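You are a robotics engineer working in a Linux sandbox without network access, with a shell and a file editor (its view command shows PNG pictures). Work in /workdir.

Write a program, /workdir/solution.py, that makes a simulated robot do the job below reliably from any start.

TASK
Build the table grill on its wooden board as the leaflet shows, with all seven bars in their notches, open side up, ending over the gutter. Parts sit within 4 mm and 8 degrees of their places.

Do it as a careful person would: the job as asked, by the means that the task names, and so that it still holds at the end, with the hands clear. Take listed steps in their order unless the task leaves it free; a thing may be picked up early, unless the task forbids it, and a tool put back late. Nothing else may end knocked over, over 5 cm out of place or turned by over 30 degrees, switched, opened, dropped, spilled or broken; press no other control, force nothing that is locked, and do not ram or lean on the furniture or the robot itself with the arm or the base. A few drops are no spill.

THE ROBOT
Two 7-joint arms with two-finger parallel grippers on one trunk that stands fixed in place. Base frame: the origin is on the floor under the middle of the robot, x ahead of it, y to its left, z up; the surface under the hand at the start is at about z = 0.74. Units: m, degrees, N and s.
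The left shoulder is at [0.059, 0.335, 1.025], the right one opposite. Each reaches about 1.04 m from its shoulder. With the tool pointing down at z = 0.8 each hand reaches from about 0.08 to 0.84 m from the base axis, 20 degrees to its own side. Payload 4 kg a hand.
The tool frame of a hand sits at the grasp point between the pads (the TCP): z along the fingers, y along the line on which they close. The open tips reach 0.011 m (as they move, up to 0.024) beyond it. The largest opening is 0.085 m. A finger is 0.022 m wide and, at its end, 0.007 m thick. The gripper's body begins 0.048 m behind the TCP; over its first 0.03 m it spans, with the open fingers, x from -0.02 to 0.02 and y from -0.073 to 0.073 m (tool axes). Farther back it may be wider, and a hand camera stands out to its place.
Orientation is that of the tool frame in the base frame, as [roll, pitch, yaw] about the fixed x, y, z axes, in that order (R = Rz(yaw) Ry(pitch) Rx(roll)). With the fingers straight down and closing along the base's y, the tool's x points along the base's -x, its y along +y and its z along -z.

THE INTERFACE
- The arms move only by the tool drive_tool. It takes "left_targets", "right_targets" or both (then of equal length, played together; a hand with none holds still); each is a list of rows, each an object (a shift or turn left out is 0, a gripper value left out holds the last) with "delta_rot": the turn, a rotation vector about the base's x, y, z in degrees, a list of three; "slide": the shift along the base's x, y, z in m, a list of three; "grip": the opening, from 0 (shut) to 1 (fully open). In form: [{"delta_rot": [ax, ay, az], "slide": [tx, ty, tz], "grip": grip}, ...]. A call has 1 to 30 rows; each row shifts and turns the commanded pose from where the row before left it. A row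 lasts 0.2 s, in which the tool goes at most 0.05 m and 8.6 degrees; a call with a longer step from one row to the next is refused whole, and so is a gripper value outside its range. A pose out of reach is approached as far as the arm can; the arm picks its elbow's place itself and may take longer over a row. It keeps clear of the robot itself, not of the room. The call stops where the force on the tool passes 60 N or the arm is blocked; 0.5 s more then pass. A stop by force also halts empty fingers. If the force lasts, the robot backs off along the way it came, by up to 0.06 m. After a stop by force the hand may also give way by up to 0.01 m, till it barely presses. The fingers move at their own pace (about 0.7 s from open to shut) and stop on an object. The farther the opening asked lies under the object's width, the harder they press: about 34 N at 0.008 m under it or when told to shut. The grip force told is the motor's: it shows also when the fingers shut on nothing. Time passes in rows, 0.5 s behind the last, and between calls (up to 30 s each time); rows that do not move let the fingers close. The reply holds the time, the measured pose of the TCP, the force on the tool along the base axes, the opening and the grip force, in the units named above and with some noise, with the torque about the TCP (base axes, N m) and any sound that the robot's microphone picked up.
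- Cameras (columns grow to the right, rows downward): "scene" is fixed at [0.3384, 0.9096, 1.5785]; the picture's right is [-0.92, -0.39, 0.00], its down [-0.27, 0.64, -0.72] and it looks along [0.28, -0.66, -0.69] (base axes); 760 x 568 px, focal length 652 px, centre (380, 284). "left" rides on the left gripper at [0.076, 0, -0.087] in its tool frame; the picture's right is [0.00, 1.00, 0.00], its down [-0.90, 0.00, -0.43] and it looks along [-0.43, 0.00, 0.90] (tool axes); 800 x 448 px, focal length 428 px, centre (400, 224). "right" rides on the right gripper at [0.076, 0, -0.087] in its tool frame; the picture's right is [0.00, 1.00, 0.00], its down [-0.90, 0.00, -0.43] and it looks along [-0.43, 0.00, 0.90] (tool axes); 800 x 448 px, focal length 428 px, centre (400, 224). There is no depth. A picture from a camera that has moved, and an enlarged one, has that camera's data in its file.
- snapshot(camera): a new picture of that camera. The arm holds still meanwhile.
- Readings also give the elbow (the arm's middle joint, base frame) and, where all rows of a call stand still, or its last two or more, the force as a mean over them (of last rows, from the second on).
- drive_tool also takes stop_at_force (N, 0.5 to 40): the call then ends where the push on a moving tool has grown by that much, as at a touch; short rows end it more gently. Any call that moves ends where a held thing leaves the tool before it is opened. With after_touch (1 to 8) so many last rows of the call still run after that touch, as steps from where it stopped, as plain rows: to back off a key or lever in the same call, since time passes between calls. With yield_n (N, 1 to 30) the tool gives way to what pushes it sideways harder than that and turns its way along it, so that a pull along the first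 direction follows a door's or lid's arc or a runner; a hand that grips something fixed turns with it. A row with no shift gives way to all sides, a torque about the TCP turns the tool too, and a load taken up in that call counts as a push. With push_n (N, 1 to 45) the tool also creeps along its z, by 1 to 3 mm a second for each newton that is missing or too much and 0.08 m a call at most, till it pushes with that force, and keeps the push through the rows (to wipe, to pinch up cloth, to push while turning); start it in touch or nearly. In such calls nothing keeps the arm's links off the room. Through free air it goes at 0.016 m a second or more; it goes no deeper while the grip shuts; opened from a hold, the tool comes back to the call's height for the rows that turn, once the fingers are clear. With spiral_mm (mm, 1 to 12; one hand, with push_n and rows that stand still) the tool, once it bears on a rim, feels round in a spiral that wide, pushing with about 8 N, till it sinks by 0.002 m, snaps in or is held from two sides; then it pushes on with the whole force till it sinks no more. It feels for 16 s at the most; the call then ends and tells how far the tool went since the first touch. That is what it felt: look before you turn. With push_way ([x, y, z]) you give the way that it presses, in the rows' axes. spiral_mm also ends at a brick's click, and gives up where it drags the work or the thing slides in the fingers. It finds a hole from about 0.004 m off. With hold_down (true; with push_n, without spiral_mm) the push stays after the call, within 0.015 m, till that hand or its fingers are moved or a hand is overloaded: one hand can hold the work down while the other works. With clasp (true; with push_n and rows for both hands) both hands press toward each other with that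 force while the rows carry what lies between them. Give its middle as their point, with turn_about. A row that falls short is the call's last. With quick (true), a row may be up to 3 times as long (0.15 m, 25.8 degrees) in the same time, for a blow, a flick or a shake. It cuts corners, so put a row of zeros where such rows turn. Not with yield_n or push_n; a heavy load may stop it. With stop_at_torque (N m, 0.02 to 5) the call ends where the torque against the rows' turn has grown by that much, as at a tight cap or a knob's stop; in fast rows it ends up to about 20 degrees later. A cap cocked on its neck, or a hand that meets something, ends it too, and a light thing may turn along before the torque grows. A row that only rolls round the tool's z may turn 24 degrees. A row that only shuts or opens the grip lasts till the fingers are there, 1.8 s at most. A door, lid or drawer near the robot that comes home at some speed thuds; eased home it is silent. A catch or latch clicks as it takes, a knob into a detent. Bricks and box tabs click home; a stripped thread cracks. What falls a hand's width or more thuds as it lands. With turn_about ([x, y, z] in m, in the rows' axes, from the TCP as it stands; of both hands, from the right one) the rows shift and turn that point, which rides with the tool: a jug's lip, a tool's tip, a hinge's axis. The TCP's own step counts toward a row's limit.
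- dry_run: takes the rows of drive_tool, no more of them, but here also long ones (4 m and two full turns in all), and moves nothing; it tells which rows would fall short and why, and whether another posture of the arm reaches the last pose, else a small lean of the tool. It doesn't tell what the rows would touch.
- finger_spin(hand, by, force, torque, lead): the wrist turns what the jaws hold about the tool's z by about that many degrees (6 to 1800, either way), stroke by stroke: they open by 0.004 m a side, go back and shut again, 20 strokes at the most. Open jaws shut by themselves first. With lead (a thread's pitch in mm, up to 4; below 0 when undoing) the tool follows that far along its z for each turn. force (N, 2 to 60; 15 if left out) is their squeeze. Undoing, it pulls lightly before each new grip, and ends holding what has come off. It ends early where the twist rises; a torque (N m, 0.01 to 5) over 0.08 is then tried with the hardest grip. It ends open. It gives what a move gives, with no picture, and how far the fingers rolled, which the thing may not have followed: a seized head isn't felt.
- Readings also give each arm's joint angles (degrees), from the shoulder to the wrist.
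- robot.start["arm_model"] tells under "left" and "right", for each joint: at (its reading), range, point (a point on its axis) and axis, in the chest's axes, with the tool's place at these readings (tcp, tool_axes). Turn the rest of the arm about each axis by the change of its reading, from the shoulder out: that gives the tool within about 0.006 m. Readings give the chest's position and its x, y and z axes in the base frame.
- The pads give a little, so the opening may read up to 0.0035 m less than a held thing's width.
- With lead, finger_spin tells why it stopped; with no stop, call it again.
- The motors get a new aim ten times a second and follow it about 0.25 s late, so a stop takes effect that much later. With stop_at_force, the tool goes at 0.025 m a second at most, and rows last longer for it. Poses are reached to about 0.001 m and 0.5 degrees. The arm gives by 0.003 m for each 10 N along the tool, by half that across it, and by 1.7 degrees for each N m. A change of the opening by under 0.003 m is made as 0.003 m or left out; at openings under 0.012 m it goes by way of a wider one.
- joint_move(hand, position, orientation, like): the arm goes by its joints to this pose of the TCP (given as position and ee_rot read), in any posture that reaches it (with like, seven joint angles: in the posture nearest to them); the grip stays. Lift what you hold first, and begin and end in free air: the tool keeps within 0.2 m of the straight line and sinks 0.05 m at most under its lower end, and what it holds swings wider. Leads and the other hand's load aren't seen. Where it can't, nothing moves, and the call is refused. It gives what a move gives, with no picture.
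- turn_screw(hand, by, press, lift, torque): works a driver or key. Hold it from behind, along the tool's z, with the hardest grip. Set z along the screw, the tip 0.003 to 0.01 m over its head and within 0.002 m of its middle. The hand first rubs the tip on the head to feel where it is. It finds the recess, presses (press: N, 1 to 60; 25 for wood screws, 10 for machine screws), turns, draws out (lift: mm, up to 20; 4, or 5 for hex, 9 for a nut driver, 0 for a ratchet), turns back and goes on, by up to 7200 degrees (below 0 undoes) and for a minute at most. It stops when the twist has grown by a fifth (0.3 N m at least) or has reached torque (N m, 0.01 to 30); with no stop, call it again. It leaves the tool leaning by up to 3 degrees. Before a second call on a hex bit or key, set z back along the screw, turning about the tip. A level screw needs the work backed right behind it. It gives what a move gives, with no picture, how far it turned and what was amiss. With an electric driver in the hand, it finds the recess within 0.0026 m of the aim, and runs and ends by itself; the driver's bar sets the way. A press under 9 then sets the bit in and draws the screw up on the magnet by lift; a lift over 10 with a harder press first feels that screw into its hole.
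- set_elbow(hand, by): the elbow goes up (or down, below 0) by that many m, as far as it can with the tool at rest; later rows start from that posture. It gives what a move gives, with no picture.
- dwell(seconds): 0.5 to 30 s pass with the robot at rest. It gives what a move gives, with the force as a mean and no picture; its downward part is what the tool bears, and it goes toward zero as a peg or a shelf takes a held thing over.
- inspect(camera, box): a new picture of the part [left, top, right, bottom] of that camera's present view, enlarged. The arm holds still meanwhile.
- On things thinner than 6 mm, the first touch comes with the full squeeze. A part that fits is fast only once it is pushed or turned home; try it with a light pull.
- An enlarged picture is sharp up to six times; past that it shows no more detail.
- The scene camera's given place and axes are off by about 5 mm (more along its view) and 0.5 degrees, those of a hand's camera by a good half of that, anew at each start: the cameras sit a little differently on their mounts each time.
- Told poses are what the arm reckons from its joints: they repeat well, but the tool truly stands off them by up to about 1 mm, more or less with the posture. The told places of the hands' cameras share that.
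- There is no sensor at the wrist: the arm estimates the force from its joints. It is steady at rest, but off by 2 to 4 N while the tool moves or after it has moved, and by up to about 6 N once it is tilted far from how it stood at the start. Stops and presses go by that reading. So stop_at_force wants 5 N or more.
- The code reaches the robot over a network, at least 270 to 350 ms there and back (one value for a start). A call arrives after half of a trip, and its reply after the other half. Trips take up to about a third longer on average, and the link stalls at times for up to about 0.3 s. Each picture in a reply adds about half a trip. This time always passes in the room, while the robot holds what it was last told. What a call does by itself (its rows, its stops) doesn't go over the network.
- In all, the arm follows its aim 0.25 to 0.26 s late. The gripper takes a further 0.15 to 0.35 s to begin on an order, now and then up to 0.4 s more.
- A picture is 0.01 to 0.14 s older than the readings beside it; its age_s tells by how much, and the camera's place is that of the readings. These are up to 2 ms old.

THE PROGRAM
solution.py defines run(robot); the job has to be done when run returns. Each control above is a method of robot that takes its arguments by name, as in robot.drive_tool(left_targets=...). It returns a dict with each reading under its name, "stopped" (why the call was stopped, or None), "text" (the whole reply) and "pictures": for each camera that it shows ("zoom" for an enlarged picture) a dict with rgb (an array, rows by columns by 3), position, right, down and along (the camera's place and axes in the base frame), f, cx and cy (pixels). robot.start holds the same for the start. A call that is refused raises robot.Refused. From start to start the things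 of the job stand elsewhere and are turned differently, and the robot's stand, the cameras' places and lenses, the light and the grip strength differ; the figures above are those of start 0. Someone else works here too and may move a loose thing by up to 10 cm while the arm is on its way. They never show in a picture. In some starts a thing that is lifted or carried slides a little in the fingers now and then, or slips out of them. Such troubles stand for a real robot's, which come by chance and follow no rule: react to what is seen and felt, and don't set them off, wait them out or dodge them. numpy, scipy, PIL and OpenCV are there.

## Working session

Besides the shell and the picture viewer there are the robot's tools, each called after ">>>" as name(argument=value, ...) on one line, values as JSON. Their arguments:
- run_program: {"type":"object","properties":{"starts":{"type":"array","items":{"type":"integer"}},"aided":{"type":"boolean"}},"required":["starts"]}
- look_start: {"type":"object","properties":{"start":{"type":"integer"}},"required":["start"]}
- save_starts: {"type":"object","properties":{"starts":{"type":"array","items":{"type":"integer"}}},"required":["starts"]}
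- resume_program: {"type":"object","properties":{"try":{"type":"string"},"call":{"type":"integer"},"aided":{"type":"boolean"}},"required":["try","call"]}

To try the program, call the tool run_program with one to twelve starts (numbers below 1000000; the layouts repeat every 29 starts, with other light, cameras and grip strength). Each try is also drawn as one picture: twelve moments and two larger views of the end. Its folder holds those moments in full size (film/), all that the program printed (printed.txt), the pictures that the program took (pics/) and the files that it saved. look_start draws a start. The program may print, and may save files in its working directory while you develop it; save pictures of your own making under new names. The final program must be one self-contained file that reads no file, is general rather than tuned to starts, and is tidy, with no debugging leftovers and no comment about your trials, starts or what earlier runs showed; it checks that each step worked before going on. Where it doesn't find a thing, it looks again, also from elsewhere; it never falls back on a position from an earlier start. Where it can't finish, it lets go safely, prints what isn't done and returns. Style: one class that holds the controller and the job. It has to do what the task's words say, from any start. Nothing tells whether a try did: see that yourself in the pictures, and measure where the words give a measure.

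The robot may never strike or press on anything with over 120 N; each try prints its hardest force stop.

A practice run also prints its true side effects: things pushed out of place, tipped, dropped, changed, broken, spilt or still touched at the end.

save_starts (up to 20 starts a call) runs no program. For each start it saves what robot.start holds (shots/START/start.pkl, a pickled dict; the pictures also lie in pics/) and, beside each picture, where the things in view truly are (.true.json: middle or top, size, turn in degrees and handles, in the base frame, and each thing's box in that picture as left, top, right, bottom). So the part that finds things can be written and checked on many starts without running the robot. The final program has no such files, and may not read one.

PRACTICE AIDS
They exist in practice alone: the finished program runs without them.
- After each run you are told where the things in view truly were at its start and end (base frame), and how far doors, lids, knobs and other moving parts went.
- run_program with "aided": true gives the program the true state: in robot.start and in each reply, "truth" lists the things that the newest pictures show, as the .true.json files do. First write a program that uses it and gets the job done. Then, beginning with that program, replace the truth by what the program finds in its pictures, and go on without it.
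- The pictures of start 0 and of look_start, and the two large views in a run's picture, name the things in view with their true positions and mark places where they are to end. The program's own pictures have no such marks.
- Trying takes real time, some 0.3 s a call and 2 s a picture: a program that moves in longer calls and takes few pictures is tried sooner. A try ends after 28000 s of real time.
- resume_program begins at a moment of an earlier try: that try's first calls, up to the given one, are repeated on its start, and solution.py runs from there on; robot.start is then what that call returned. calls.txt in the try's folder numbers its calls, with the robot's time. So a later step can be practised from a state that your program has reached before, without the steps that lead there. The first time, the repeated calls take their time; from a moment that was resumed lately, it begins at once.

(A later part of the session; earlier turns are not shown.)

```bash
cd /workdir; sed -n 290,540p src/p5_job.py; cat tmp/debug.py dev.py build.sh ed.py
```

```text
        """The first free seat for this kind; for the legs the farthest one."""
        seats = set(range(STEPS[kind])) - {thing.seat for thing in self.things if thing.kind == kind}
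        return max(seats, key=lambda seat: np.linalg.norm(self.seat_pose(kind, seat)[:2, 3])) if kind == "leg" else min(seats)

    def ways_to_seat(self, kind, pose, things):
        leans = (0, -6, 6) if kind == "rail" else (0,)
        places = [(abs(lean) / 5, pose @ shift(z=0.012) @ turn("x", lean) @ shift(z=-0.012)) for lean in leans]
        return [ways_to_put(hand, kind, places, things) for hand in HANDS]

    def plan_fetch(self, part, puts, later, bound):
        """The easiest way to lay a part on a free spot from which, with the later things built, it goes to its seat."""
        things, best = self.others(part), None
        for spot in itertools.islice(free_spots(part, things + later, self.area), 16):
            onward = plan_move(thing_at(part.kind, spot), puts, things + later, bound)
            plan = onward and plan_move(part, [ways_to_put(hand, part.kind, [(0, spot)], things) for hand in HANDS], things,
                                        20 if best is None else best.cost + best.onward - onward.cost, 0.7 * self.setbacks)
            if plan:
                best, plan.onward, plan.seat = plan, onward.cost, None
                if onward.cost < 3:
                    break
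        return best

    def plan_ahead(self):
        """A way to fetch a part that would be hard to get at once the fire pan stands on its legs."""
        pan = thing_at("pan", self.seat_pose("pan", 0))
        later = [pan, thing_at("gutter", pan.pose @ SEATS["gutter"][0])]
        for part in self.loose("gutter") + self.loose("ember") + self.loose("bar"):
            if part.fetched or gap(SOLIDS[part.kind], part.pose, SOLIDS["board"], self.one("board").pose, 0.2) >= 0.2:
                continue
            part.fetched, built = True, later[:2 if part.kind == "bar" else 1]
            things = self.others(part, self.one("pan"))
            puts = self.ways_to_seat(part.kind, pan.pose @ SEATS[part.kind][STEPS[part.kind] // 2], built)
            hemmed, now = (plan_move(part, puts, things + extra, 20) for extra in (built, []))
            if now and (not hemmed or hemmed.cost > now.cost + 1):
                plan = self.plan_fetch(part, puts, built, hemmed.cost - 1 if hemmed else 20)
                if plan:
                    return plan
        return None

    def choose(self, kind):
        """How to go on with a part of this kind: which one, with which hands and grasps, to its seat or nearer to it."""
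        plan = self.plan_ahead() if kind == "pan" else None
        if plan:
            return plan
        seat = self.next_seat(kind)
        pose = self.seat_pose(kind, seat)
        parts = sorted(self.loose(kind), key=lambda thing: np.linalg.norm((thing.pose - pose)[:2, 3]))
        ways = [(part, self.ways_to_seat(kind, pose, self.others(part))) for part in parts]
        for part, puts in ways:
            if not plan or plan.cost > 3:
                plan = plan_move(part, puts, self.others(part), plan.cost if plan else 20, 0.7 * self.setbacks) or plan
        if plan:
            plan.seat, plan.symmetry = seat, inverse(pose) @ plan.put.pose
        for part, puts in ways:
            plan = plan or self.plan_fetch(part, puts, [], 20)
        if not plan:
            raise Trouble(f"no {kind} can be found and reached")
        return plan

    # ------------------------------------------------------------ handling a part

    def check_hold(self, hold=None):
        hold = hold or self.hold
        if not max(hold.width - 4, 1.3) < self.opening(hold.hand) < hold.width + 3:
            raise Trouble(f"the {self.hold.part.kind} is not between the fingers")

    def bring(self, pose):
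        """Carries the held part to this pose."""
        self.travel(self.hold.hand, pose @ inverse(self.hold.held), hold=self.hold)
        self.check_hold()

    def size_up(self, part, take):
        """Looks at the whole part, and then from above the grasp; checks and corrects the part's pose."""
        hand, wide = take.hand, max(take.opening, 45)
        rise = next((z for z in np.arange(0.07, 0.2, 0.01) if room_for(shift(z=z) @ take.tool, wide, self.things) >= 0.012), 0.2)
        whole = viewpoint(hand, middle_of(part.kind, part.pose), 0.24 if part.kind == "leg" else 0.31, -UP, take.tool)
        views = []
        for pose, opening in ((whole, 85), (shift(z=rise) @ take.tool, wide)):
            self.travel(hand, pose, opening)
            views.append(self.look(hand))
        upright = part.kind == "leg" and abs(part.pose[2, 2]) > 0.9
        seen = self.refit(views, part, spread(2.5, 2.5, yaw=0 if upright else 1.5))
        if seen.quality < 0.42 or seen.weakest < 0.2:
            raise Trouble(f"the {part.kind} is not where it was")
        part.pose = seen.pose

    def pick(self, part, take):
        hand, grasp = take.hand, inverse(part.pose) @ take.tool
        self.park(OTHER[hand])
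        self.size_up(part, take)
        goal = part.pose @ grasp
        self.grip(hand, take.opening)
        for rise in (0.04, 0):
            if self.move(hand, within_reach(hand, shift(z=rise) @ goal), 0.005, stop_at_force=10):
                raise Trouble(f"the hand met something on its way to the {part.kind}")
        self.settle(hand, goal)
        self.hold = SimpleNamespace(**vars(take), part=part, origin=goal @ take.held)
        self.grip(hand, 0)
        self.check_hold()
        self.move(hand, within_reach(hand, shift(z=0.03) @ self.tool(hand)), 0.008)
        self.check_hold()

    def let_go(self, opening):
        hand = self.hold.hand
        self.grip(hand, opening)
        self.hold = None
        self.move(hand, within_reach(hand, shift(z=0.06) @ self.tool(hand)), 0.01)

    def set_down(self, pose, opening):
        """Lowers the held part to this pose until it touches, and lets go of it."""
        hold = self.hold
        self.bring(shift(z=0.03) @ pose)
        self.move(hold.hand, shift(z=-0.003) @ pose @ inverse(hold.held), 0.003, stop_at_force=7)
        hold.part.pose = pose
        self.let_go(opening)

    def receive(self, put):
        """Closes the other hand on the held part, with the grasp that it needs."""
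        hold, hand = self.hold, put.hand
        part, tool = hold.part, self.tool(hold.hand)
        part.pose = tool @ hold.held
        self.travel(hand, part.pose @ inverse(put.held) @ shift(z=-0.08), max(put.width + 24, 45))
        seen = fit_pose([self.look(hand), self.look(hold.hand)], SHAPES[part.kind], part.pose, spread(3, 2, 3, 2, 4, 1.5),
                        pivot=tool @ shift(z=0.015))
        if seen.quality < 0.35:
            raise Trouble(f"the {part.kind} has shifted in the fingers")
        goal = seen.pose @ inverse(put.held)
        self.move(hand, goal @ shift(z=-0.04), opening=put.width + 24)
        if self.move(hand, goal, 0.005, stop_at_force=8):
            raise Trouble(f"the hand met something on its way to the {part.kind}")
        self.settle(hand, goal)
        self.grip(hand, 0)
        self.check_hold(put)
        self.hold = SimpleNamespace(**vars(put), part=part, origin=None)

    def hand_over(self, meeting, put):
        self.bring(meeting)
        try:
            self.receive(put)
        finally:
            idle = OTHER[self.hold.hand]
            self.grip(idle, min(self.opening(idle) + 14, 85))
            self.move(idle, self.tool(idle) @ shift(z=-0.07), 0.01)
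            self.park(idle)

    def spot_for(self, hold):
        """A pose on the table at which the held part can be left."""
        part, things = hold.part, self.others(hold.part)
        part.pose = self.tool(hold.hand) @ hold.held
        for spot in itertools.islice(free_spots(part, things, self.area), 40):
            tools = spot @ SYMMETRIES[part.kind] @ inverse(hold.held)
            for tool in tools[strain(hold.hand, tools) < 2]:
                if room_for(tool, hold.width + 12, things) > 0.005 and lowest(gripper_shape(round(hold.width)), tool) > TABLE:
                    return tool @ hold.held
        return shift(z=TABLE + 0.01 - lowest(SOLIDS[part.kind], spot)) @ spot

    def back_off(self):
        """Sets down a part that is still held, and takes both hands up."""
        hold = self.hold
        if hold and self.opening(hold.hand) > 1.3:
            opening = max(hold.opening, self.opening(hold.hand) + 6)
            if hold.origin is not None and self.off(hold.hand, hold.origin @ inverse(hold.held)) < 5:
                self.let_go(opening)
            else:
                hold.width = self.opening(hold.hand)
                self.set_down(self.spot_for(hold) if hold.origin is None else hold.origin, opening)
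        self.hold = None
        for hand in HANDS:
            if self.tool(hand)[2, 3] < TABLE + 0.22:
                self.move(hand, within_reach(hand, shift(z=0.06) @ self.tool(hand)), 0.01)

    def measure(self, plan, sigma):
        """Measures the held part; gives the tool's pose that would put it in its seat."""
        hold, part, tool = self.hold, plan.part, self.tool(self.hold.hand)
        self.check_hold()
        part.pose = tool @ hold.held
        seen = self.gauge(hold.hand, part, [sigma, spread(5, 0.4, 5, 1.5, 8, 1)], tool @ shift(z=0.015), True)
        if seen.quality < 0.3:
            raise Trouble(f"the {part.kind} has shifted in the fingers")
        hold.held, part.pose = inverse(tool) @ seen.rest @ seen.pose, seen.pose
        return seen.rest @ self.seat_pose(part.kind, plan.seat) @ plan.symmetry @ inverse(hold.held)

    def misfit(self, part, seat):
        """How far a part's farthest end is from its place in this seat: sideways and in height."""
        ends = ENDS[part.kind]
        gaps = min((carry(part.pose, ends) - carry(self.seat_pose(part.kind, seat) @ symmetry, ends)
                    for symmetry in SYMMETRIES[part.kind]), key=np.linalg.norm)
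        return np.linalg.norm(gaps[:, :2], axis=1).max(), np.abs(gaps[:, 2]).max()

    def place(self, plan):
        hand, part = self.hold.hand, plan.part
        seat = self.seat_pose(part.kind, plan.seat)
        aside = shift(*seat[:3, 1] * (-0.003 if part.kind == "gutter" else 0))
        self.bring(shift(z=0.05) @ aside @ seat @ plan.symmetry)
        goal = aside @ self.measure(plan, spread(1.2, 0.4, 1, 1.5, 1.5, 0.7))
        for nudge in np.array(((0, 0), (0, 0), (1, 0), (-1, 0), (0, 1), (0, -1))) * PLAY[part.kind] * MM:
            self.move(hand, shift(z=ENTRY[part.kind] + 0.003) @ goal, 0.006)
            goal = shift(*seat[:3, :2] @ nudge) @ self.measure(plan, spread(0.7, 0.3, 0.5, 1, 0.7, 0.5))
            self.settle(hand, shift(z=self.tool(hand)[2, 3] - goal[2, 3]) @ goal)
            self.stroke(hand, goal[2, 3] - 0.003, 0.002, stop_at_force=7)
            goal = self.measure(plan, spread(0.7, 0.3, 0.7, 1, 1, 0.5))
            if self.misfit(part, plan.seat)[1] < 0.003:
                break
        else:
            raise Trouble(f"the {part.kind} does not go into its seat")
        self.let_go(plan.put.opening)
        part.pose = self.seat_pose(part.kind, plan.seat)
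        part.pose = self.gauge(hand, part, [spread(1.5, 1.5, 1, 1, 1, 1)], part.pose, False).pose
        self.misfit(part, plan.seat)
        offset = inverse(self.seat_pose(part.kind, plan.seat)) @ part.pose
        part.pose, part.seat = self.seat_pose(part.kind, plan.seat), plan.seat
        if part.kind == "pan":
            part.pose = part.pose @ shift(*offset[:2, 3]) @ turn("z", heading(offset))

    def carry_out(self, plan):
        self.pick(plan.part, plan.take)
        if plan.meeting is not None:
            self.hand_over(plan.meeting, plan.put)
        if plan.seat is None:
            self.set_down(plan.put.pose, plan.put.opening)
        else:
            self.place(plan)
            self.setbacks = 0

    def to_do(self):
        """The parts that are not in their seats yet, in the leaflet's order."""
        seated = [thing.kind for thing in self.grill()]
        return [kind for kind, count in STEPS.items() for _ in range(count - seated.count(kind))]

    def run(self):
        while self.setbacks < 5:
            try:
                self.back_off()
                self.survey()
                while self.to_do():
                    self.carry_out(self.choose(self.to_do()[0]))
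                for hand in HANDS:
                    self.park(hand)
                return
            except (Trouble, self.robot.Refused):
                self.setbacks += 1
        print("not done:", ", ".join(self.to_do()))


def run(robot):
    GrillBuilder(robot).run()


# ================= development only
import pickle, time, traceback, functools
_log = open('log.txt', 'w'); _B = [None]; _n = [0]; _depth = [0]
np.set_printoptions(suppress=True, linewidth=200, precision=2)
def L(*a):
    print('%6.1f' % _B[0].state['clock'], ' ' * _depth[0], *a, file=_log, flush=True)
def F(T): return '[%.1f %.1f %.1f|%.1f %.1f %.1f]' % (*(T[:3, 3] * 1000), *Rotation.from_matrix(T[:3, :3]).as_euler('xyz', degrees=True))
def X6(x): return '(%.1f %.1f %.1f|%.1f %.1f %.1f)' % (*(x[:3] * 1000), *np.degrees(x[3:6]))
def _overlay(view, items, name):
    im = (255 * (view.rgb / 255.) ** 0.7).astype(np.uint8).copy()
    for shape, pose, blockers, col in items:
        P = inverse(view.eye) @ pose; idx, n, w = visible_edges(view, shape, P, blockers)
        px = np.rint(project(view, carry(P, shape.points[idx]))).astype(int)
        im[px[:, 1], px[:, 0]] = col
    cv2.imwrite(name, im[..., ::-1], [cv2.IMWRITE_JPEG_QUALITY, 92])
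_truths = []
_NAMES = dict(board='grill board', leg='grill leg', pan='fire pan', ember='ember pan', gutter='gutter', rail='notched', bar='channel bar')
def _true(kind, pose):
    if not _truths or kind not in _NAMES: return ''
    P = carry(pose, SHAPES[kind].hull); c = carry(pose, (SHAPES[kind].low + SHAPES[kind].high) / 2)
    T = [t for _, ts in _truths[-2:] for t in ts if _NAMES[kind] in t['name']]
    if not T: return 'TRUE?'
    t = min(T, key=lambda t: np.linalg.norm(t['centre'] - c))
    return 'TRUE(%.0f %.0f %.0f h%.0f)' % (*(1000 * (t['centre'] - c)), 1000 * (np.ptp(t['foot_top_z']) - np.ptp(P[:, 2])))
class _Spy:
    def __init__(s, robot): s.r = robot
    def __getattr__(s, k):
        f = getattr(s.r, k)
        if k not in ('snapshot', 'inspect'): return f
        def g(**a):
            r = f(**a)
            if r.get('truth'): _truths.append((_B[0].state['clock'], r['truth']))
            return r
        return g
_fit_pose = fit_pose
def fit_pose(views, shape, pose, sigma, blockers=(), pivot=None, search=True):
    r = _fit_pose(views, shape, pose, sigma, blockers, pivot, search)
    if len(views) <= 3 and _B[0]:
        _n[0] += 1; kind = [k for k, s in SHAPES.items() if s is shape][0]
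        L('fit#%d' % _n[0], kind, 'q %.2f w %.2f' % (r.quality, r.weakest), X6(r.step), F(r.pose), _true(kind, r.pose))
        for k, v in enumerate(views):
            _overlay(v, [(SHAPES[t.kind], t.pose, outlines([o for o in _B[0].things if o is not t]), (0, 200, 255)) for t in _B[0].things if t.kind in ('board', 'pan') and t.kind != kind] + [(shape, r.pose, blockers, (0, 255, 0))], 'f%03d_%d.jpg' % (_n[0], k))
    return r
_fit_on_grill = fit_on_grill
def fit_on_grill(views, bases, shape, pose, sigma, pivot, blockers, held):
    r = _fit_on_grill(views, bases, shape, pose, sigma, pivot, blockers, held)
    _n[0] += 1; name = lambda sh: [k for k, s in SHAPES.items() if s is sh][0]
    L('fit#%d' % _n[0], name(shape), 'held' if held else 'free', 'q %.2f w %.2f base %.2f' % (r.quality, r.weakest, r.base_quality), X6(r.step), _true(name(shape), r.pose), 'own', X6(r.step[6:]), 'far', X6(r.step[12:]), '%.1f' % (r.step[18] * 1000), F(r.pose))
    for k, (v, e) in enumerate(zip(views, (r.error, r.far_error))):
        w = SimpleNamespace(**vars(v)); w.eye = e @ v.eye
        _overlay(w, [(b, p, [(shape, r.pose)] + [o for o in blockers if o[1] is not p], (0, 200, 255)) for b, p in bases] + [(shape, r.pose, blockers, (0, 255, 0))], 'f%03d_%d.jpg' % (_n[0], k))
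    pickle.dump(dict(views=[dict(rgb=v.rgb, f=v.f, cx=v.centre[0] + .5, cy=v.centre[1] + .5, eye=v.eye, tool=v.tool, hand=v.hand, opening=v.opening, other=v.blockers[0][1] if v.hand == 'right' else v.blockers[1][1]) for v in views], bases=[(name(b), p) for b, p in bases], kind=name(shape), pose=pose, sigma=sigma, pivot=pivot, blockers=[(name(b), p) for b, p in blockers], held=held), open('g%03d.pkl' % _n[0], 'wb'))
    return r
def _wrap(name, after=None, before=None):
    f = getattr(GrillBuilder, name, None)
    if f is None: return
    def g(self, *a, **k):
        _B[0] = self
        if before: before(self, *a, **k)
        _depth[0] += 1; t = time.process_time()
        try: r = f(self, *a, **k)
        except Trouble as e:
            if not getattr(e, 'seen', 0): e.seen = 1; L('TROUBLE in', name, ':', e); print('%.0f' % self.state['clock'], 'TROUBLE', name, str(e)[:110])
            raise
        finally: _depth[0] -= 1
        self.cpu = time.process_time() - t
        if after: after(self, r, *a, **k)
        return r
    setattr(GrillBuilder, name, g)
def _drive(s, r, paths, opening=None, **o):
    for h, p in paths.items():
        e = '' if not p else 'n%d err %s' % (len(p), X6(np.r_[(s.tool(h) - p[-1])[:3, 3], DEG * rotation_between(p[-1], s.tool(h))]))
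        L('drive', h[0], F(s.tool(h)), e, 'w %.1f' % s.opening(h), 'F', np.array(s.state[h + '_force']), *o.values(), ('STOP ' + s.state['stopped'][:(16 if 'as was asked' in s.state['stopped'] else 300)]) if r else '', ('q %s' % np.round(s.state[h + '_joint angles']).astype(int)) if len(p) > 8 else '', 'SHORT:' + s.state['text'][:300] if 'short' in s.state['text'] else '', [l for l in s.state['text'].split('\n') if 'sound' in l.lower() or 'hear' in l.lower()] or '')
_wrap('drive', _drive)
for _m in ('check_hold', 'gauge', 'settle', 'travel', 'find_grill'): _wrap(_m)
def _things(s, r=None, *a, **k):
    for t in s.things: L('  thing', t.kind, F(t.pose), t.seat, '%.2f' % getattr(t, 'score', 0))
    L('mounts', [F(m @ inverse(MOUNT)) for m in s.mounts.values()], 'cpu %.1f' % s.cpu)
for _m in ('first_survey', 'survey'): _wrap(_m, _things, lambda s, *a, **k: L('SURVEY'))
def _plan(s, p, *a, **k):
    L('PLAN', p.part.kind, 'cost %.1f seat' % p.cost, p.seat, 'part', F(p.part.pose), 'take', p.take.hand, F(p.take.tool), p.take.width, p.take.opening, 'put', p.put.hand, F(p.put.tool), p.put.opening, 'meet', p.meeting is not None and F(p.meeting), 'held', F(p.take.held), 'cpu %.1f' % s.cpu)
_wrap('choose', _plan)
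def _dump(v): return dict(rgb=v.rgb, f=v.f, cx=v.centre[0] + .5, cy=v.centre[1] + .5, eye=v.eye, tool=v.tool, hand=v.hand, opening=v.opening, other=v.blockers[0][1] if v.hand == 'right' else v.blockers[1][1])
_last = {}
_wrap('tour', lambda s, r: _last.update(views=r))
def _keep(s, r):
    _last['n'] = _last.get('n', 0) + 1
    pickle.dump(dict(views=[_dump(v) for v in _last['views']], things=s.things, area=s.area, mounts=s.mounts, truths=_truths[-8:]), open('s%02d.pkl' % _last['n'], 'wb'))
_wrap('survey', _keep)
_wrap('anchor', lambda s, r, views, *a, **k: L('anchor q', r, F(s.one('board').pose), [F(inverse(v.tool) @ v.correction @ v.tool) for v in views]))
_wrap('measure', lambda s, r, plan, *a, **k: L('held', F(s.hold.held), 'goal', F(r) if r is not None else None))
_wrap('misfit', lambda s, r, part, seat: L('MISFIT', part.kind, np.round(np.array(r) * 1000, 1), F(inverse(s.seat_pose(part.kind, seat)) @ part.pose)))
for _m in ('pick', 'place', 'park', 'back_off', 'set_down', 'hand_over', 'check'): _wrap(_m, None, lambda s, *a, _m=_m, **k: L(_m.upper()))
def run(robot):
    b = _B[0] = GrillBuilder(_Spy(robot))
    try: TEST(b) if 'TEST' in globals() else b.run()
    except Exception: traceback.print_exc(limit=-3); L(traceback.format_exc())
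    print('end', b.state['clock'], 'seated', sum(t.seat is not None for t in b.things))
    pickle.dump(dict(things=b.things, mounts=b.mounts, area=b.area, truths=_truths), open('world.pkl', 'wb'))
import glob,time
from tools import *
_src=''.join(open(f).read() for f in sorted(glob.glob('/workdir/src/p*.py')))
open('/workdir/tmp/lib.py','w').write(_src)
import sys; sys.path.insert(0,'/workdir/tmp')
from lib import *
def overlay(view,items,scale=1,crop=None,g=0.7,blockers=()):
    im=cv2.resize(gam(view.rgb,g),None,fx=scale,fy=scale,interpolation=cv2.INTER_CUBIC); allp=[]
    for k,(shape,pose) in enumerate(items):
        P=inverse(view.eye)@pose; idx,n,w=visible_edges(view,shape,P,[it for j,it in enumerate(items) if j!=k]+list(blockers))
        px=(project(view,carry(P,shape.points[idx]))+.5)*scale-.5; allp.append(px)
        for p,ww in zip(np.rint(px).astype(int),w): cv2.circle(im,(int(p[0]),int(p[1])),int(scale>=3),(0,255,0) if ww>.55 else (255,0,255),-1)
    if crop is not None:
        px=np.vstack(allp)
        if len(px):
            lo=np.maximum(px.min(0)-crop,0).astype(int); hi=(px.max(0)+crop).astype(int); im=im[lo[1]:hi[1],lo[0]:hi[0]]
    return im
def fmt(T): 
    return '[%.1f %.1f %.1f | %.2f %.2f %.2f]'%(*(T[:3,3]*1000),*Rot.from_matrix(T[:3,:3]).as_euler('xyz',degrees=True))
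def oldview(v,C=None,c=None): return make_view(v,frame(v['cc'] if c is None else c,v['Cc'] if C is None else C))
KIND={'wooden grill board':'board','steel grill leg':'leg','black fire pan':'pan','brown ember pan':'ember','brass grease gutter':'gutter','notched rail':'rail','steel channel bar':'bar'}
def true_things(s):
    out=[]
    for t in truth(s):
        k=KIND[t['name']]; c=np.array(t['centre']); T=turn('z',t['yaw']+(90 if k=='bar' else 0)); T[:3,3]=c
        if k=='leg':
            if c[2]<0.76: T=T@turn('y',90)
        else: T[2,3]=t['foot_top_z'][0]
        if k=='pan': T=T@shift(0,0.016,0)
        out.append((k,T))
    return out
def survey_views(run,tags=('start','survey')):
    L=pickle.load(open(f'/workdir/runs/{run}/views.pkl','rb')); out=[]
    for h in HANDS:
        Vs=[v for v in L if v['h']==h and v['tag'] in tags]; views=[make_view(v,MOUNT) for v in Vs]; P=np.eye(4)
        for search in (True,False):
            terms=[(v,pads_shape(round(w['w'],1))[0],lambda x:inverse(MOUNT)@P@twist(x),[(pads_shape(round(w['w'],1))[1],P)]) for v,w in zip(views[:3 if search else 9],Vs)]
            P=P@twist(fit(terms,spread(4,3,4,.2,.15,.2),search))
        for v,w in zip(views,Vs): v.eye=w['tool']@inverse(P)@MOUNT; v.blockers=[(gripper_shape(round(w['w']),False),w['tool'])]; v.hand=h; v.tool=w['tool']
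        out+=views
    return out
def rundir(r): return sorted(glob.glob('/workdir/runs/'+r+'*'))[-1]
def load_gauge(r,n):
    G=SimpleNamespace(**pickle.load(open(rundir(r)+'/g%03d.pkl'%n,'rb'))); V=[]
    for k,d in enumerate(G.views):
        v=make_view(d,d['eye']); v.tool,v.hand,v.opening=d['tool'],d['hand'],d['opening']
        v.blockers=[(gripper_shape(round(d['opening']),False),d['tool']),(gripper_shape(round(G.views[1-k]['opening'])),d['other'])]; V.append(v)
    G.views=V; G.blockers=[(SHAPES[k],p) for k,p in G.blockers]
    G.bases=[next(b for b in G.blockers if b[0] is SHAPES[k]) for k,p in G.bases]; return G
def X6(x): return '(%.1f %.1f %.1f|%.1f %.1f %.1f)' % (*(x[:3] * 1000), *np.degrees(x[3:6]))
def moved(v,e): w=SimpleNamespace(**vars(v)); w.eye=e@v.eye; return w
def plan_view(items,x0=.3,x1=1.0,y0=-.65,y1=.65,k=900):
    """items: (shape,pose,colour); top view, x up, y left"""
    im=np.full((int((x1-x0)*k),int((y1-y0)*k),3),255,np.uint8)
    for sh,pose,col in items:
        o=im.copy()
        for pc in sh.pieces:
            P=carry(pose,pc); q=np.c_[(y1-P[:,1])*k,(x1-P[:,0])*k]; H=cv2.convexHull(np.rint(q).astype(np.int32)); cv2.fillConvexPoly(o,H,col); cv2.polylines(o,[H],True,(0,0,0))
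        im=cv2.addWeighted(im,.5,o,.5,0)
    return im
def solids(things): return [(SOLIDS[t.kind],t.pose,(200,120,60) if t.kind in('board','block','rack') else (120,120,120)) for t in things]
def silhouette(view,shape,pose,im,scale=1,col=(0,255,0)):
    for pc in shape.pieces:
        P=carry(inverse(view.eye)@pose,pc)
        if P[:,2].min()>.02: cv2.polylines(im,[cv2.convexHull(np.rint((project(view,P)+.5)*scale-.5).astype(np.int32))],True,col)
    return im
def undump(d):
    v=make_view(d,d['eye']); v.tool,v.hand,v.opening=d['tool'],d['hand'],d['opening']
    v.blockers=[(gripper_shape(round(d['opening']),False),d['tool']),(gripper_shape(85),d['other'])]; return v
def load_survey(r,n=1):
    S=SimpleNamespace(**pickle.load(open(rundir(r)+'/s%02d.pkl'%n,'rb'))); S.views=[undump(d) for d in S.views]
    for v in S.views: v.clues=clue_maps(v)
    return S
#!/bin/bash
# build.sh [final | extra.py]
cd /workdir
if [ "$1" = final ]; then cat src/p*.py > solution.py; else cat src/p*.py tmp/debug.py $1 > solution.py; fi
python3 -m py_compile solution.py && wc -l solution.py
def sub(f,*pairs):
    p=open(f).read()
    for a,b in pairs:
        assert p.count(a)==1,(f,p.count(a),a)
        p=p.replace(a,b)
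    open(f,'w').write(p)
def between(f,a,b,new):
    p=open(f).read(); i=p.index(a); j=p.index(b,i); open(f,'w').write(p[:i]+new+p[j:])
```

View /workdir/start0/pics/000_scene.png

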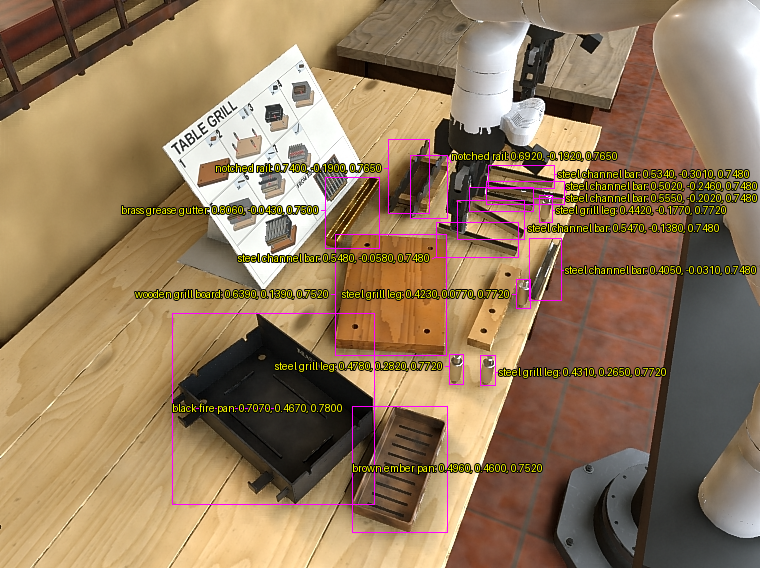

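```bash
cd /workdir; cat lg; cat sm.py | head -30; ls runs | tail -30; ls runs/015_start8 | grep -v '^[fg][0-9]'; ./lg 015 8 0 260 230 | grep -v '^ *[0-9.]* *thing' | head -90
```

```text
#!/bin/bash
# lg RUN START T0 T1 [width]
awk -v a=$3 -v b=$4 '$1>=a && $1<=b' /workdir/runs/$1_start$2/log.txt | grep -v " thing \|mounts" | sed 's/  */ /g; s/ own (.*//; s/-0\.0/0/g; s/\.0\b//g' | cut -c1-${5:-210}
import sys,re,glob
run=sys.argv[1]
for s in sys.argv[2:]:
    out=[]
    for l in open(f'/workdir/runs/{run}_start{s}/log.txt'):
        t=l[:6].strip()
        if ' PLAN ' in l:
            m=re.search(r'PLAN (\w+) cost ([\d.]+) seat (\w+) part \[(\S+) (\S+) (\S+)\|(\S+) (\S+) (\S+)\] take (\w).* put (\w).* meet (\S)',l)
            k,c,seat,x,y,z,r,p,yw,a,b,mt=m.groups()
            odd='' if abs(float(r))<5 and abs(float(p))<5 else '<%s,%s>'%(r[:-2],p[:-2])
            out.append(f"{t[:-2]}:{k}{seat if seat!='None' else 'F'}{odd}{a.upper()}{'='+b.upper() if mt=='[' else ''}{float(c):.0f}")
        elif 'TROUBLE' in l: out.append(f"[{t[:-2]} {l.split(':',1)[1].strip()[:60]}]")
        elif 'MISFIT' in l: pass
    print(s,' '.join(out))
006_start5
006_start6
006_start7
006_start8
006_start9
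007_start13
008_start13
009_start13
010_start13
011_start13
012_start13
013_start1
013_start11
013_start14
014_start0
014_start11
014_start12
014_start2
014_start3
014_start5
014_start6
014_start7
015_start10
015_start12
015_start2
015_start3
015_start4
015_start5
015_start8
015_start9
calls.txt
film
film.png
log.txt
pics
printed.txt
s01.pkl
s02.pkl
s03.pkl
s04.pkl
s05.pkl
solution.py
world.pkl
 0 BACK_OFF
 0 SURVEY
 2.3 drive l [535.6 92.2 1004.9|180 0 180] w 19.6 F [ 0. -0.2 0. ] 
 2.3 drive r [524.6 -405.2 999|-180 0.1 -179.9] w 20.4 F [-0.1 0.1 0.2] 
 10.6 drive l [589.7 420.3 1054|179.8 0.1 -0.2] n26 err (-0.3 0.3 -1|-0.2 0.1 -0.2) w 85.2 F [-1. -0.2 1.3] q [-4 32 12 61 -7 87 15] 
 10.6 drive r [590 -139.4 1055.6|179.8 0 -0.2] n26 err (0 0.6 0.6|-0.2 0 -0.2) w 85.2 F [-0.6 -0.7 0.5] q [ 31 37 25 54 -14 91 -11] 
 14.2 drive l [720.2 420.1 1055.7|-179.7 -32 -0.1] n5 err (0.2 0.1 0.7|0.3 0 0.1) w 85.2 F [-0.4 -0.5 0.9] 
 14.2 drive r [719.6 -120.4 1055.7|-179.9 -32 0.1] n5 err (-0.4 -0.4 0.7|0.1 0 0.2) w 85.2 F [ 0.7 -1.2 -0.4] 
 18.8 drive l [720.6 139.3 1054.2|179.8 -32.2 0.1] n9 err (0.6 -0.7 -0.8|-0.2 -0.2 0) w 85.2 F [-0.1 0.1 -0.1] q [ 31 32 19 70 -1 48 -18] 
 18.8 drive r [719.2 -420.5 1054.8|-179.9 -32.1 0.1] n9 err (-0.8 -0.5 -0.2|0.1 -0.1 0.2) w 85.2 F [ 0.9 -1.6 -0.6] q [ 2 29 20 77 -24 46 26] 
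 22.4 drive l [590.1 140.3 1055.8|180 -0.3 0.2] n5 err (0.1 0.3 0.8|0 -0.3 0.2) w 85.2 F [0.6 0.1 2.1] 
 22.4 drive r [590.4 -420.2 1055.8|-180 0 0] n5 err (0.4 -0.2 0.8|0 0 0) w 85.2 F [ 0.6 -0.9 0.5] 
 22.4 PLAN leg cost 0.1 seat 3 part [712.9 -296.3 772|0 0 0.1] take right [711.4 -297.2 790.2|180 -10 30.1] 19 39 put right [731.2 -134.4 802.2|180 -10 13.9] 31 meet False held [-1.4 0 18.3|180 10 180] cpu 0.3
 22.4 PICK
 22.4 PARK
 45.6 drive l [587.2 317.7 1151.5|163.8 22.9 83.5] n13 err (-0.4 -0.2 -0.5|-0.3 -0.1 -0.1) w 85.2 F [ 1.3 -0.3 3.1] q [ 4 22 29 68 -38 89 -64] 
 48.1 drive r [683.5 -306.9 900.2|179.8 -25.5 20] n7 err (-0.1 0.1 -0.6|-0.2 -0.1 -0.1) w 85.2 F [-0.1 -1.7 -0.6] 
 50.7 drive r [711.8 -297.7 860.5|180 -9.8 30.3] n3 err (0.4 -0.5 0.3|-0.1 0.2 0.2) w 45.2 F [ 0. -0.6 0.2] 
 50.7 fit#1 leg q 0.68 w 0.63 (0.2 -0.1 0|0 0 0) [713.1 -296.4 772|0 0 0.1] TRUE(-0 -1 0 h0)
 53.1 drive r [711.6 -297.7 860.5|180 -9.9 30.2] w 39.3 F [-0.2 -1.2 0.2] 
 55.6 drive r [711.4 -297.2 829.9|180 -9.9 30.2] n7 err (-0.2 0.1 -0.3|-0.1 0.1 0.1) w 39.3 F [ 0.9 -1.2 0.3] 10 
 58.3 drive r [711.7 -297 789.7|180 -9.9 30.2] n8 err (0.1 0.3 -0.5|-0.1 0.1 0.1) w 39.3 F [ 0. -0.6 1.3] 10 
 60 drive r [711.7 -297.1 789.9|180 -9.9 30.2] w 18.9 F [-0.1 -0.6 1.4] 
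 61.9 drive r [711.3 -296.9 820.1|180 -9.9 30.2] n4 err (-0.4 0.2 0.2|0 0 0) w 18.9 F [ 0.3 -1.6 -1.5] 
 61.9 PLACE
 64.6 drive r [731.6 -134.4 852.6|-179.9 -10.2 13.7] n8 err (0.4 0 0.4|0.1 -0.2 -0.2) w 18.9 F [ 0.5 -1.1 -1. ] 
 64.6 fit#2 leg held q 0.75 w 0.68 base 0.78 (-0.3 0 1.2|0 0 0) TRUE(-1 -1 -0 h-0)
 64.6 held [-1.6 0 19.4|180 10 -180] goal [730.7 -134.4 803.5|179.9 -10 13.9]
 68.8 drive r [731.4 -134.4 818.3|-179.9 -10.2 13.7] n6 err (0.7 0 -0.2|0.2 -0.1 -0.1) w 18.9 F [-0.1 -1.1 -0.5] 
 68.8 fit#3 leg held q 0.54 w 0.40 base 0.78 (0 0 0.1|0 0.2 0) TRUE(-4 -1 -1 h-0)
 68.8 held [-1.7 0 19.6|180 9.9 -180] goal [727.3 -134.3 803.7|-180 -9.7 13.9]
 71.9 drive r [727.1 -134.2 818.4|180 -9.7 13.7] n1 err (-0.2 0.2 0.1|-0.2 0 0) w 18.9 F [ 0.8 -0.4 -0.3] 
 73.9 drive r [727.3 -134.2 815.8|180 -9.7 13.7] n9 err (0.2 0 15.1|0 0 0) w 18.9 F [ 0.1 -1.5 1.6] 7 STOP stopped in row 5 q [ 25 58 20 57 -20 58 8] 
 73.9 fit#4 leg held q 0.65 w 0.49 base 0.76 (-0.3 0 0.5|0 0.3 0) TRUE(0 -0 1 h-0)
 73.9 held [-1.9 0 20.1|180 9.6 -180] goal [727.4 -134.1 804.7|180 -9.5 13.9]
 73.9 MISFIT leg [ 0.1 11.1] [0.1 0 11.1|0 0.2 -75.2]
 77.1 drive r [727 -134.5 819.4|180 -9.6 14.2] n1 err (-0.4 -0.4 -0.3|0 -0.1 0.3) w 18.9 F [ 0.2 -1.9 -1.7] 
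 77.1 fit#5 leg held q 0.57 w 0.47 base 0.75 (0 0 0|-0.1 0.1 0) TRUE(0 -1 1 h1)
 77.1 held [-1.9 0 20.1|-180 9.5 -180] goal [727.9 -134.2 804|-180 -9.5 13.9]
 80.3 drive r [727.6 -134.3 819|180 -9.6 14.2] n1 err (-0.3 0.2 -0.4|0 0 0) w 18.9 F [ 0.5 -1.1 -0.6] 
 82.5 drive r [728.3 -134.1 815.9|180 -9.6 14.2] n9 err (0.7 0.2 14.9|0 0 0) w 18.9 F [ 0.5 -0.8 0.6] 7 STOP stopped in row 6 q [ 24 59 20 56 -20 58 8] 
 82.5 fit#6 leg held q 0.66 w 0.52 base 0.75 (-0.2 0 0.2|0 0 0) TRUE(0 -0 1 h-0)
 82.5 held [-2.1 0 20.3|-180 9.5 -180] goal [727.9 -134.1 804.7|-180 -9.4 14]
 82.5 MISFIT leg [ 0.6 11.2] [-0.1 0.4 11.2|0 0.2 -74.8]
 85.6 drive r [727.3 -134.3 820|180 -9.4 13.8] n1 err (-0.6 -0.2 0.3|0 0 -0.2) w 18.9 F [ 1.7 0.4 -0.1] 
 85.6 fit#7 leg held q 0.59 w 0.50 base 0.77 (0 0 0|0 0 0) TRUE(1 -1 0 h-0)
 85.6 held [-2.1 0 20.3|-179.9 9.4 -180] goal [728 -134 804.2|-180 -9.4 14]
 88.9 drive r [727.8 -135.5 819.1|180 -9.3 13.8] n1 err (-0.1 -0.5 -0.9|0 0.1 0) w 18.9 F [ 0.8 0.5 -0.7] 
 90.3 drive r [727.7 -135.2 820.1|180 -9.3 13.8] n1 err (-0.1 0.3 0.1|0 0 0) w 18.9 F [ 0.6 0.1 -0.3] 
 92.8 drive r [728.2 -135.4 815.8|180 -9.4 13.8] n10 err (0.5 -0.2 14.6|0 -0.1 0) w 18.9 F [ 0.5 -1.2 -0.3] 7 STOP stopped in row 7 q [ 24 59 20 56 -20 59 8] 
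 92.8 fit#8 leg held q 0.63 w 0.50 base 0.77 (0 0 0.1|0.1 0 0) TRUE(0 -0 1 h-0)
 92.8 held [-2.1 0 20.4|180 9.4 -180] goal [727.5 -134.3 804.5|180 -9.4 13.9]
 92.8 MISFIT leg [ 1.3 11.3] [1.1 0.7 11.3|0 0 -75.1]
 96 drive r [727.2 -134.2 819.8|180 -9.3 13.8] n1 err (-0.3 0.1 0.3|0 0.1 -0.1) w 18.9 F [ 1.3 -1.1 -1.4] 
 96 fit#9 leg held q 0.58 w 0.48 base 0.76 (0 0 0|0 0 0) TRUE(1 0 1 h-0)
 96 held [-2.1 0 20.4|-180 9.4 -180] goal [727.7 -134.1 804.3|-180 -9.4 14]
 99.2 drive r [727.7 -133 819.2|180 -9.3 13.8] n1 err (0.5 0.1 -0.6|0 0 0) w 18.9 F [ 1.3 -1.9 -0.9] 
 101.4 drive r [727.9 -132.9 815.7|180 -9.3 13.8] n9 err (0.2 0.1 14.4|0 0 0) w 18.9 F [-0.3 -1.5 0.7] 7 STOP stopped in row 6 q [ 24 59 20 56 -20 59 8] 
 101.4 fit#10 leg held q 0.65 w 0.50 base 0.77 (-0.2 0 0.3|0 0.1 0) TRUE(0 -0 2 h-0)
 101.4 held [-2.4 0 20.7|-180 9.3 -180] goal [728 -133.9 805.3|-180 -9.2 14]
 101.4 MISFIT leg [ 1. 10.4] [-1 -0.1 10.4|0 0.1 -75.2]
 104.5 drive r [727.2 -133.6 820.4|-180 -9.3 14.3] n1 err (-0.8 0.3 0.1|0 -0.1 0.3) w 18.9 F [ 1.6 -1.8 -0.8] 
 104.5 fit#11 leg held q 0.62 w 0.51 base 0.76 (0.1 0 -0.2|-0.1 0 0) TRUE(0 -1 -0 h1)
 104.5 held [-2.2 0 20.5|-179.9 9.3 -179.9] goal [727.6 -134.3 804.2|-180 -9.3 14]
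 107.8 drive r [728.9 -134.1 819.5|-180 -9.2 14.3] n1 err (0.3 0.2 -0.9|0 0.1 0) w 18.9 F [ 1.1 -1.8 -0.6] 
 109.2 drive r [728.8 -134 820.8|180 -9.3 14.3] n1 err (-0.1 0.1 0.4|0 -0.1 0) w 18.9 F [ 1.3 -1.8 -0.7] 
 111.4 drive r [729.2 -134.1 815.7|180 -9.3 14.3] n10 err (0.4 -0.1 14.5|0 0 0) w 18.9 F [ 0.7 -1.2 0.9] 7 STOP stopped in row 7 q [ 24 59 20 55 -20 59 8] 
 111.4 fit#12 leg held q 0.65 w 0.53 base 0.75 (0 0 0|0.1 -0.1 0) TRUE(1 0 1 h-0)
 111.4 held [-2.3 0 20.5|-180 9.4 -179.9] goal [727.8 -134.1 804.6|180 -9.4 14.1]
 111.4 MISFIT leg [ 1.4 11.1] [0 1.4 11.1|0 -0.1 -74.8]
 114.6 drive r [727.4 -134.9 819.1|180 -9.2 13.8] n1 err (-0.4 -0.8 -0.5|0 0.1 -0.3) w 18.9 F [ 1.2 -1.6 -0.7] 
 114.6 fit#13 leg held q 0.56 w 0.47 base 0.75 (0 0 0|0 0.1 0) TRUE(1 -0 1 h1)
 114.6 held [-2.2 0 20.5|-180 9.4 -179.9] goal [727.9 -134.1 804.5|180 -9.3 14.1]
 117.9 drive r [727.4 -133.7 819.4|180 -9.2 13.8] n1 err (0 0.3 0.3|0 0 0) w 18.9 F [ 0.6 -1.7 -0.6] 
 119.8 drive r [728 -133.6 815.7|180 -9.3 13.8] n9 err (0.6 0.1 14.2|0 -0.1 0) w 18.9 F [ 0.7 -1. 1.4] 7 STOP stopped in row 6 q [ 24 59 20 56 -20 59 8] 
 119.8 fit#14 leg held q 0.66 w 0.53 base 0.76 (-0.1 0 0.1|0 -0.2 0) TRUE(-0 -0 1 h-0)
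 119.8 held [-2.4 0 20.6|-180 9.5 -179.9] goal [727.9 -133.9 805|-180 -9.4 14]
 119.8 MISFIT leg [ 0.3 10.7] [-0.3 0 10.7|0 -0.1 -75.2]
 119.8 TROUBLE in place : the leg does not go into its seat
 119.8 BACK_OFF
 119.8 SET_DOWN
 125.1 drive r [711.3 -297.1 822.4|-179.8 -9.3 30.2] n11 err (-0.9 -0.2 -0.3|0.1 0.3 0) w 18.9 F [-0.4 -0.5 -0.5] q [ 6 53 12 67 -18 54 41] 
 128.4 drive r [713 -297 791.6|179.8 -9.8 30.3] n11 err (0.8 -0.1 1.9|0 -0.4 0.1) w 18.9 F [-0.4 -1. 3.5] 7 q [ 6 55 12 69 -19 50 41] 
 129.9 drive r [712.8 -296.8 789.5|179.8 -9.8 30.3] w 38.8 F [ 0.1 -1.6 1.3] 
 132.3 drive r [712.3 -297.4 849.4|179.7 -9.7 30.3] n6 err (-0.5 -0.6 -0.1|-0.1 0 0) w 38.8 F [ 1.4 -0.8 0.8] 
 134.7 drive r [712.5 -296.9 909.9|179.7 -9.8 30.3] n6 err (0.2 0.5 0.5|0.1 -0.1 0) w 38.8 F [ 0.9 -1.5 0.3] 
 134.7 SURVEY
 138.6 drive l [589.6 419.9 1054.6|179.9 -0.1 -0.2] n14 err (-0.4 -0.1 -0.4|-0.1 -0.1 -0.2) w 85.2 F [-0.5 1. -0.4] q [-1 32 17 62 -9 87 16] 
 138.6 drive r [589.7 -140.4 1053.8|-179.9 0.1 0.2] n8 err (-0.3 -0.4 -1.2|0.1 0.1 0.2) w 84.8 F [ 0. -0.5 0.8] 
 142.6 drive l [720.4 420.6 1055.3|180 -31.8 0.1] n5 err (0.4 0.6 0.3|0 0.2 0.1) w 85.2 F [-1.6 2.5 0.8] 
```

```bash
cd /workdir; cat mont.py; ls runs/015_start8/pics | head -20; ls runs/015_start8 | head; grep "fit#[2-5] " runs/015_start8/log.txt | cut -c1-250; df -h . | tail -1; du -sh runs
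```

```text
import sys
from tools import *
d=sorted(glob.glob('/workdir/runs/*'+sys.argv[1]+'*'))[-1]
scale=float(os.environ.get('S',1)); ims=[]
for n in sys.argv[2:]:
    for f in sorted(glob.glob(f'{d}/f{int(n):03d}_*.jpg')): ims.append(np.array(Image.open(f)))
montage(ims,2,'/workdir/tmp/m1.png',scale)
000_left.json
000_left.png
000_right.json
000_right.png
000_scene.json
000_scene.png
002_left.json
002_left.png
003_right.json
003_right.png
006_left.json
006_left.png
007_right.json
007_right.png
009_left.json
009_left.png
010_right.json
010_right.png
013_left.json
013_left.png
calls.txt
f001_0.jpg
f001_1.jpg
f002_0.jpg
f002_1.jpg
f003_0.jpg
f003_1.jpg
f004_0.jpg
f004_1.jpg
f005_0.jpg
  64.6     fit#2 leg held q 0.75 w 0.68 base 0.78 (-0.3 -0.0 1.2|0.0 -0.0 0.0) TRUE(-1 -1 -0 h-0) own (0.5 -0.0 -0.0|0.1 0.1 0.1) far (0.1 -0.1 -1.5|0.1 -0.0 0.1) 0.2 [733.9 -133.9 833.1|-0.2 0.2 -166.2]
  68.8     fit#3 leg held q 0.54 w 0.40 base 0.78 (-0.0 0.0 0.1|-0.0 0.2 -0.0) TRUE(-4 -1 -1 h-0) own (3.4 -0.1 -0.1|-0.0 -0.1 -0.1) far (0.2 -0.1 -1.5|0.1 -0.0 0.1) -0.1 [736.6 -134.0 798.6|-0.1 0.5 -166.4]
  73.9     fit#4 leg held q 0.65 w 0.49 base 0.76 (-0.3 -0.0 0.5|0.0 0.3 0.0) TRUE(0 -0 1 h-0) own (0.2 -0.1 -0.6|0.0 -0.0 0.1) far (-1.3 0.2 -2.0|0.0 -0.2 -0.1) 0.2 [728.9 -133.9 795.1|-0.0 0.2 -166.3]
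  77.1     fit#5 leg held q 0.57 w 0.47 base 0.75 (-0.0 0.0 0.0|-0.1 0.1 0.0) TRUE(0 -1 1 h1) own (-0.5 0.1 0.1|0.0 -0.0 -0.0) far (-1.0 0.2 -1.9|0.0 -0.2 -0.1) 0.1 [727.9 -134.1 799.4|0.0 0.1 -165.8]
/dev/vda        252G  7.0G   75G   9% /
5.3G	runs
```

```bash
cd /workdir; ./py mont.py 015_start8 2 3 4
```

```text
(no output)
```

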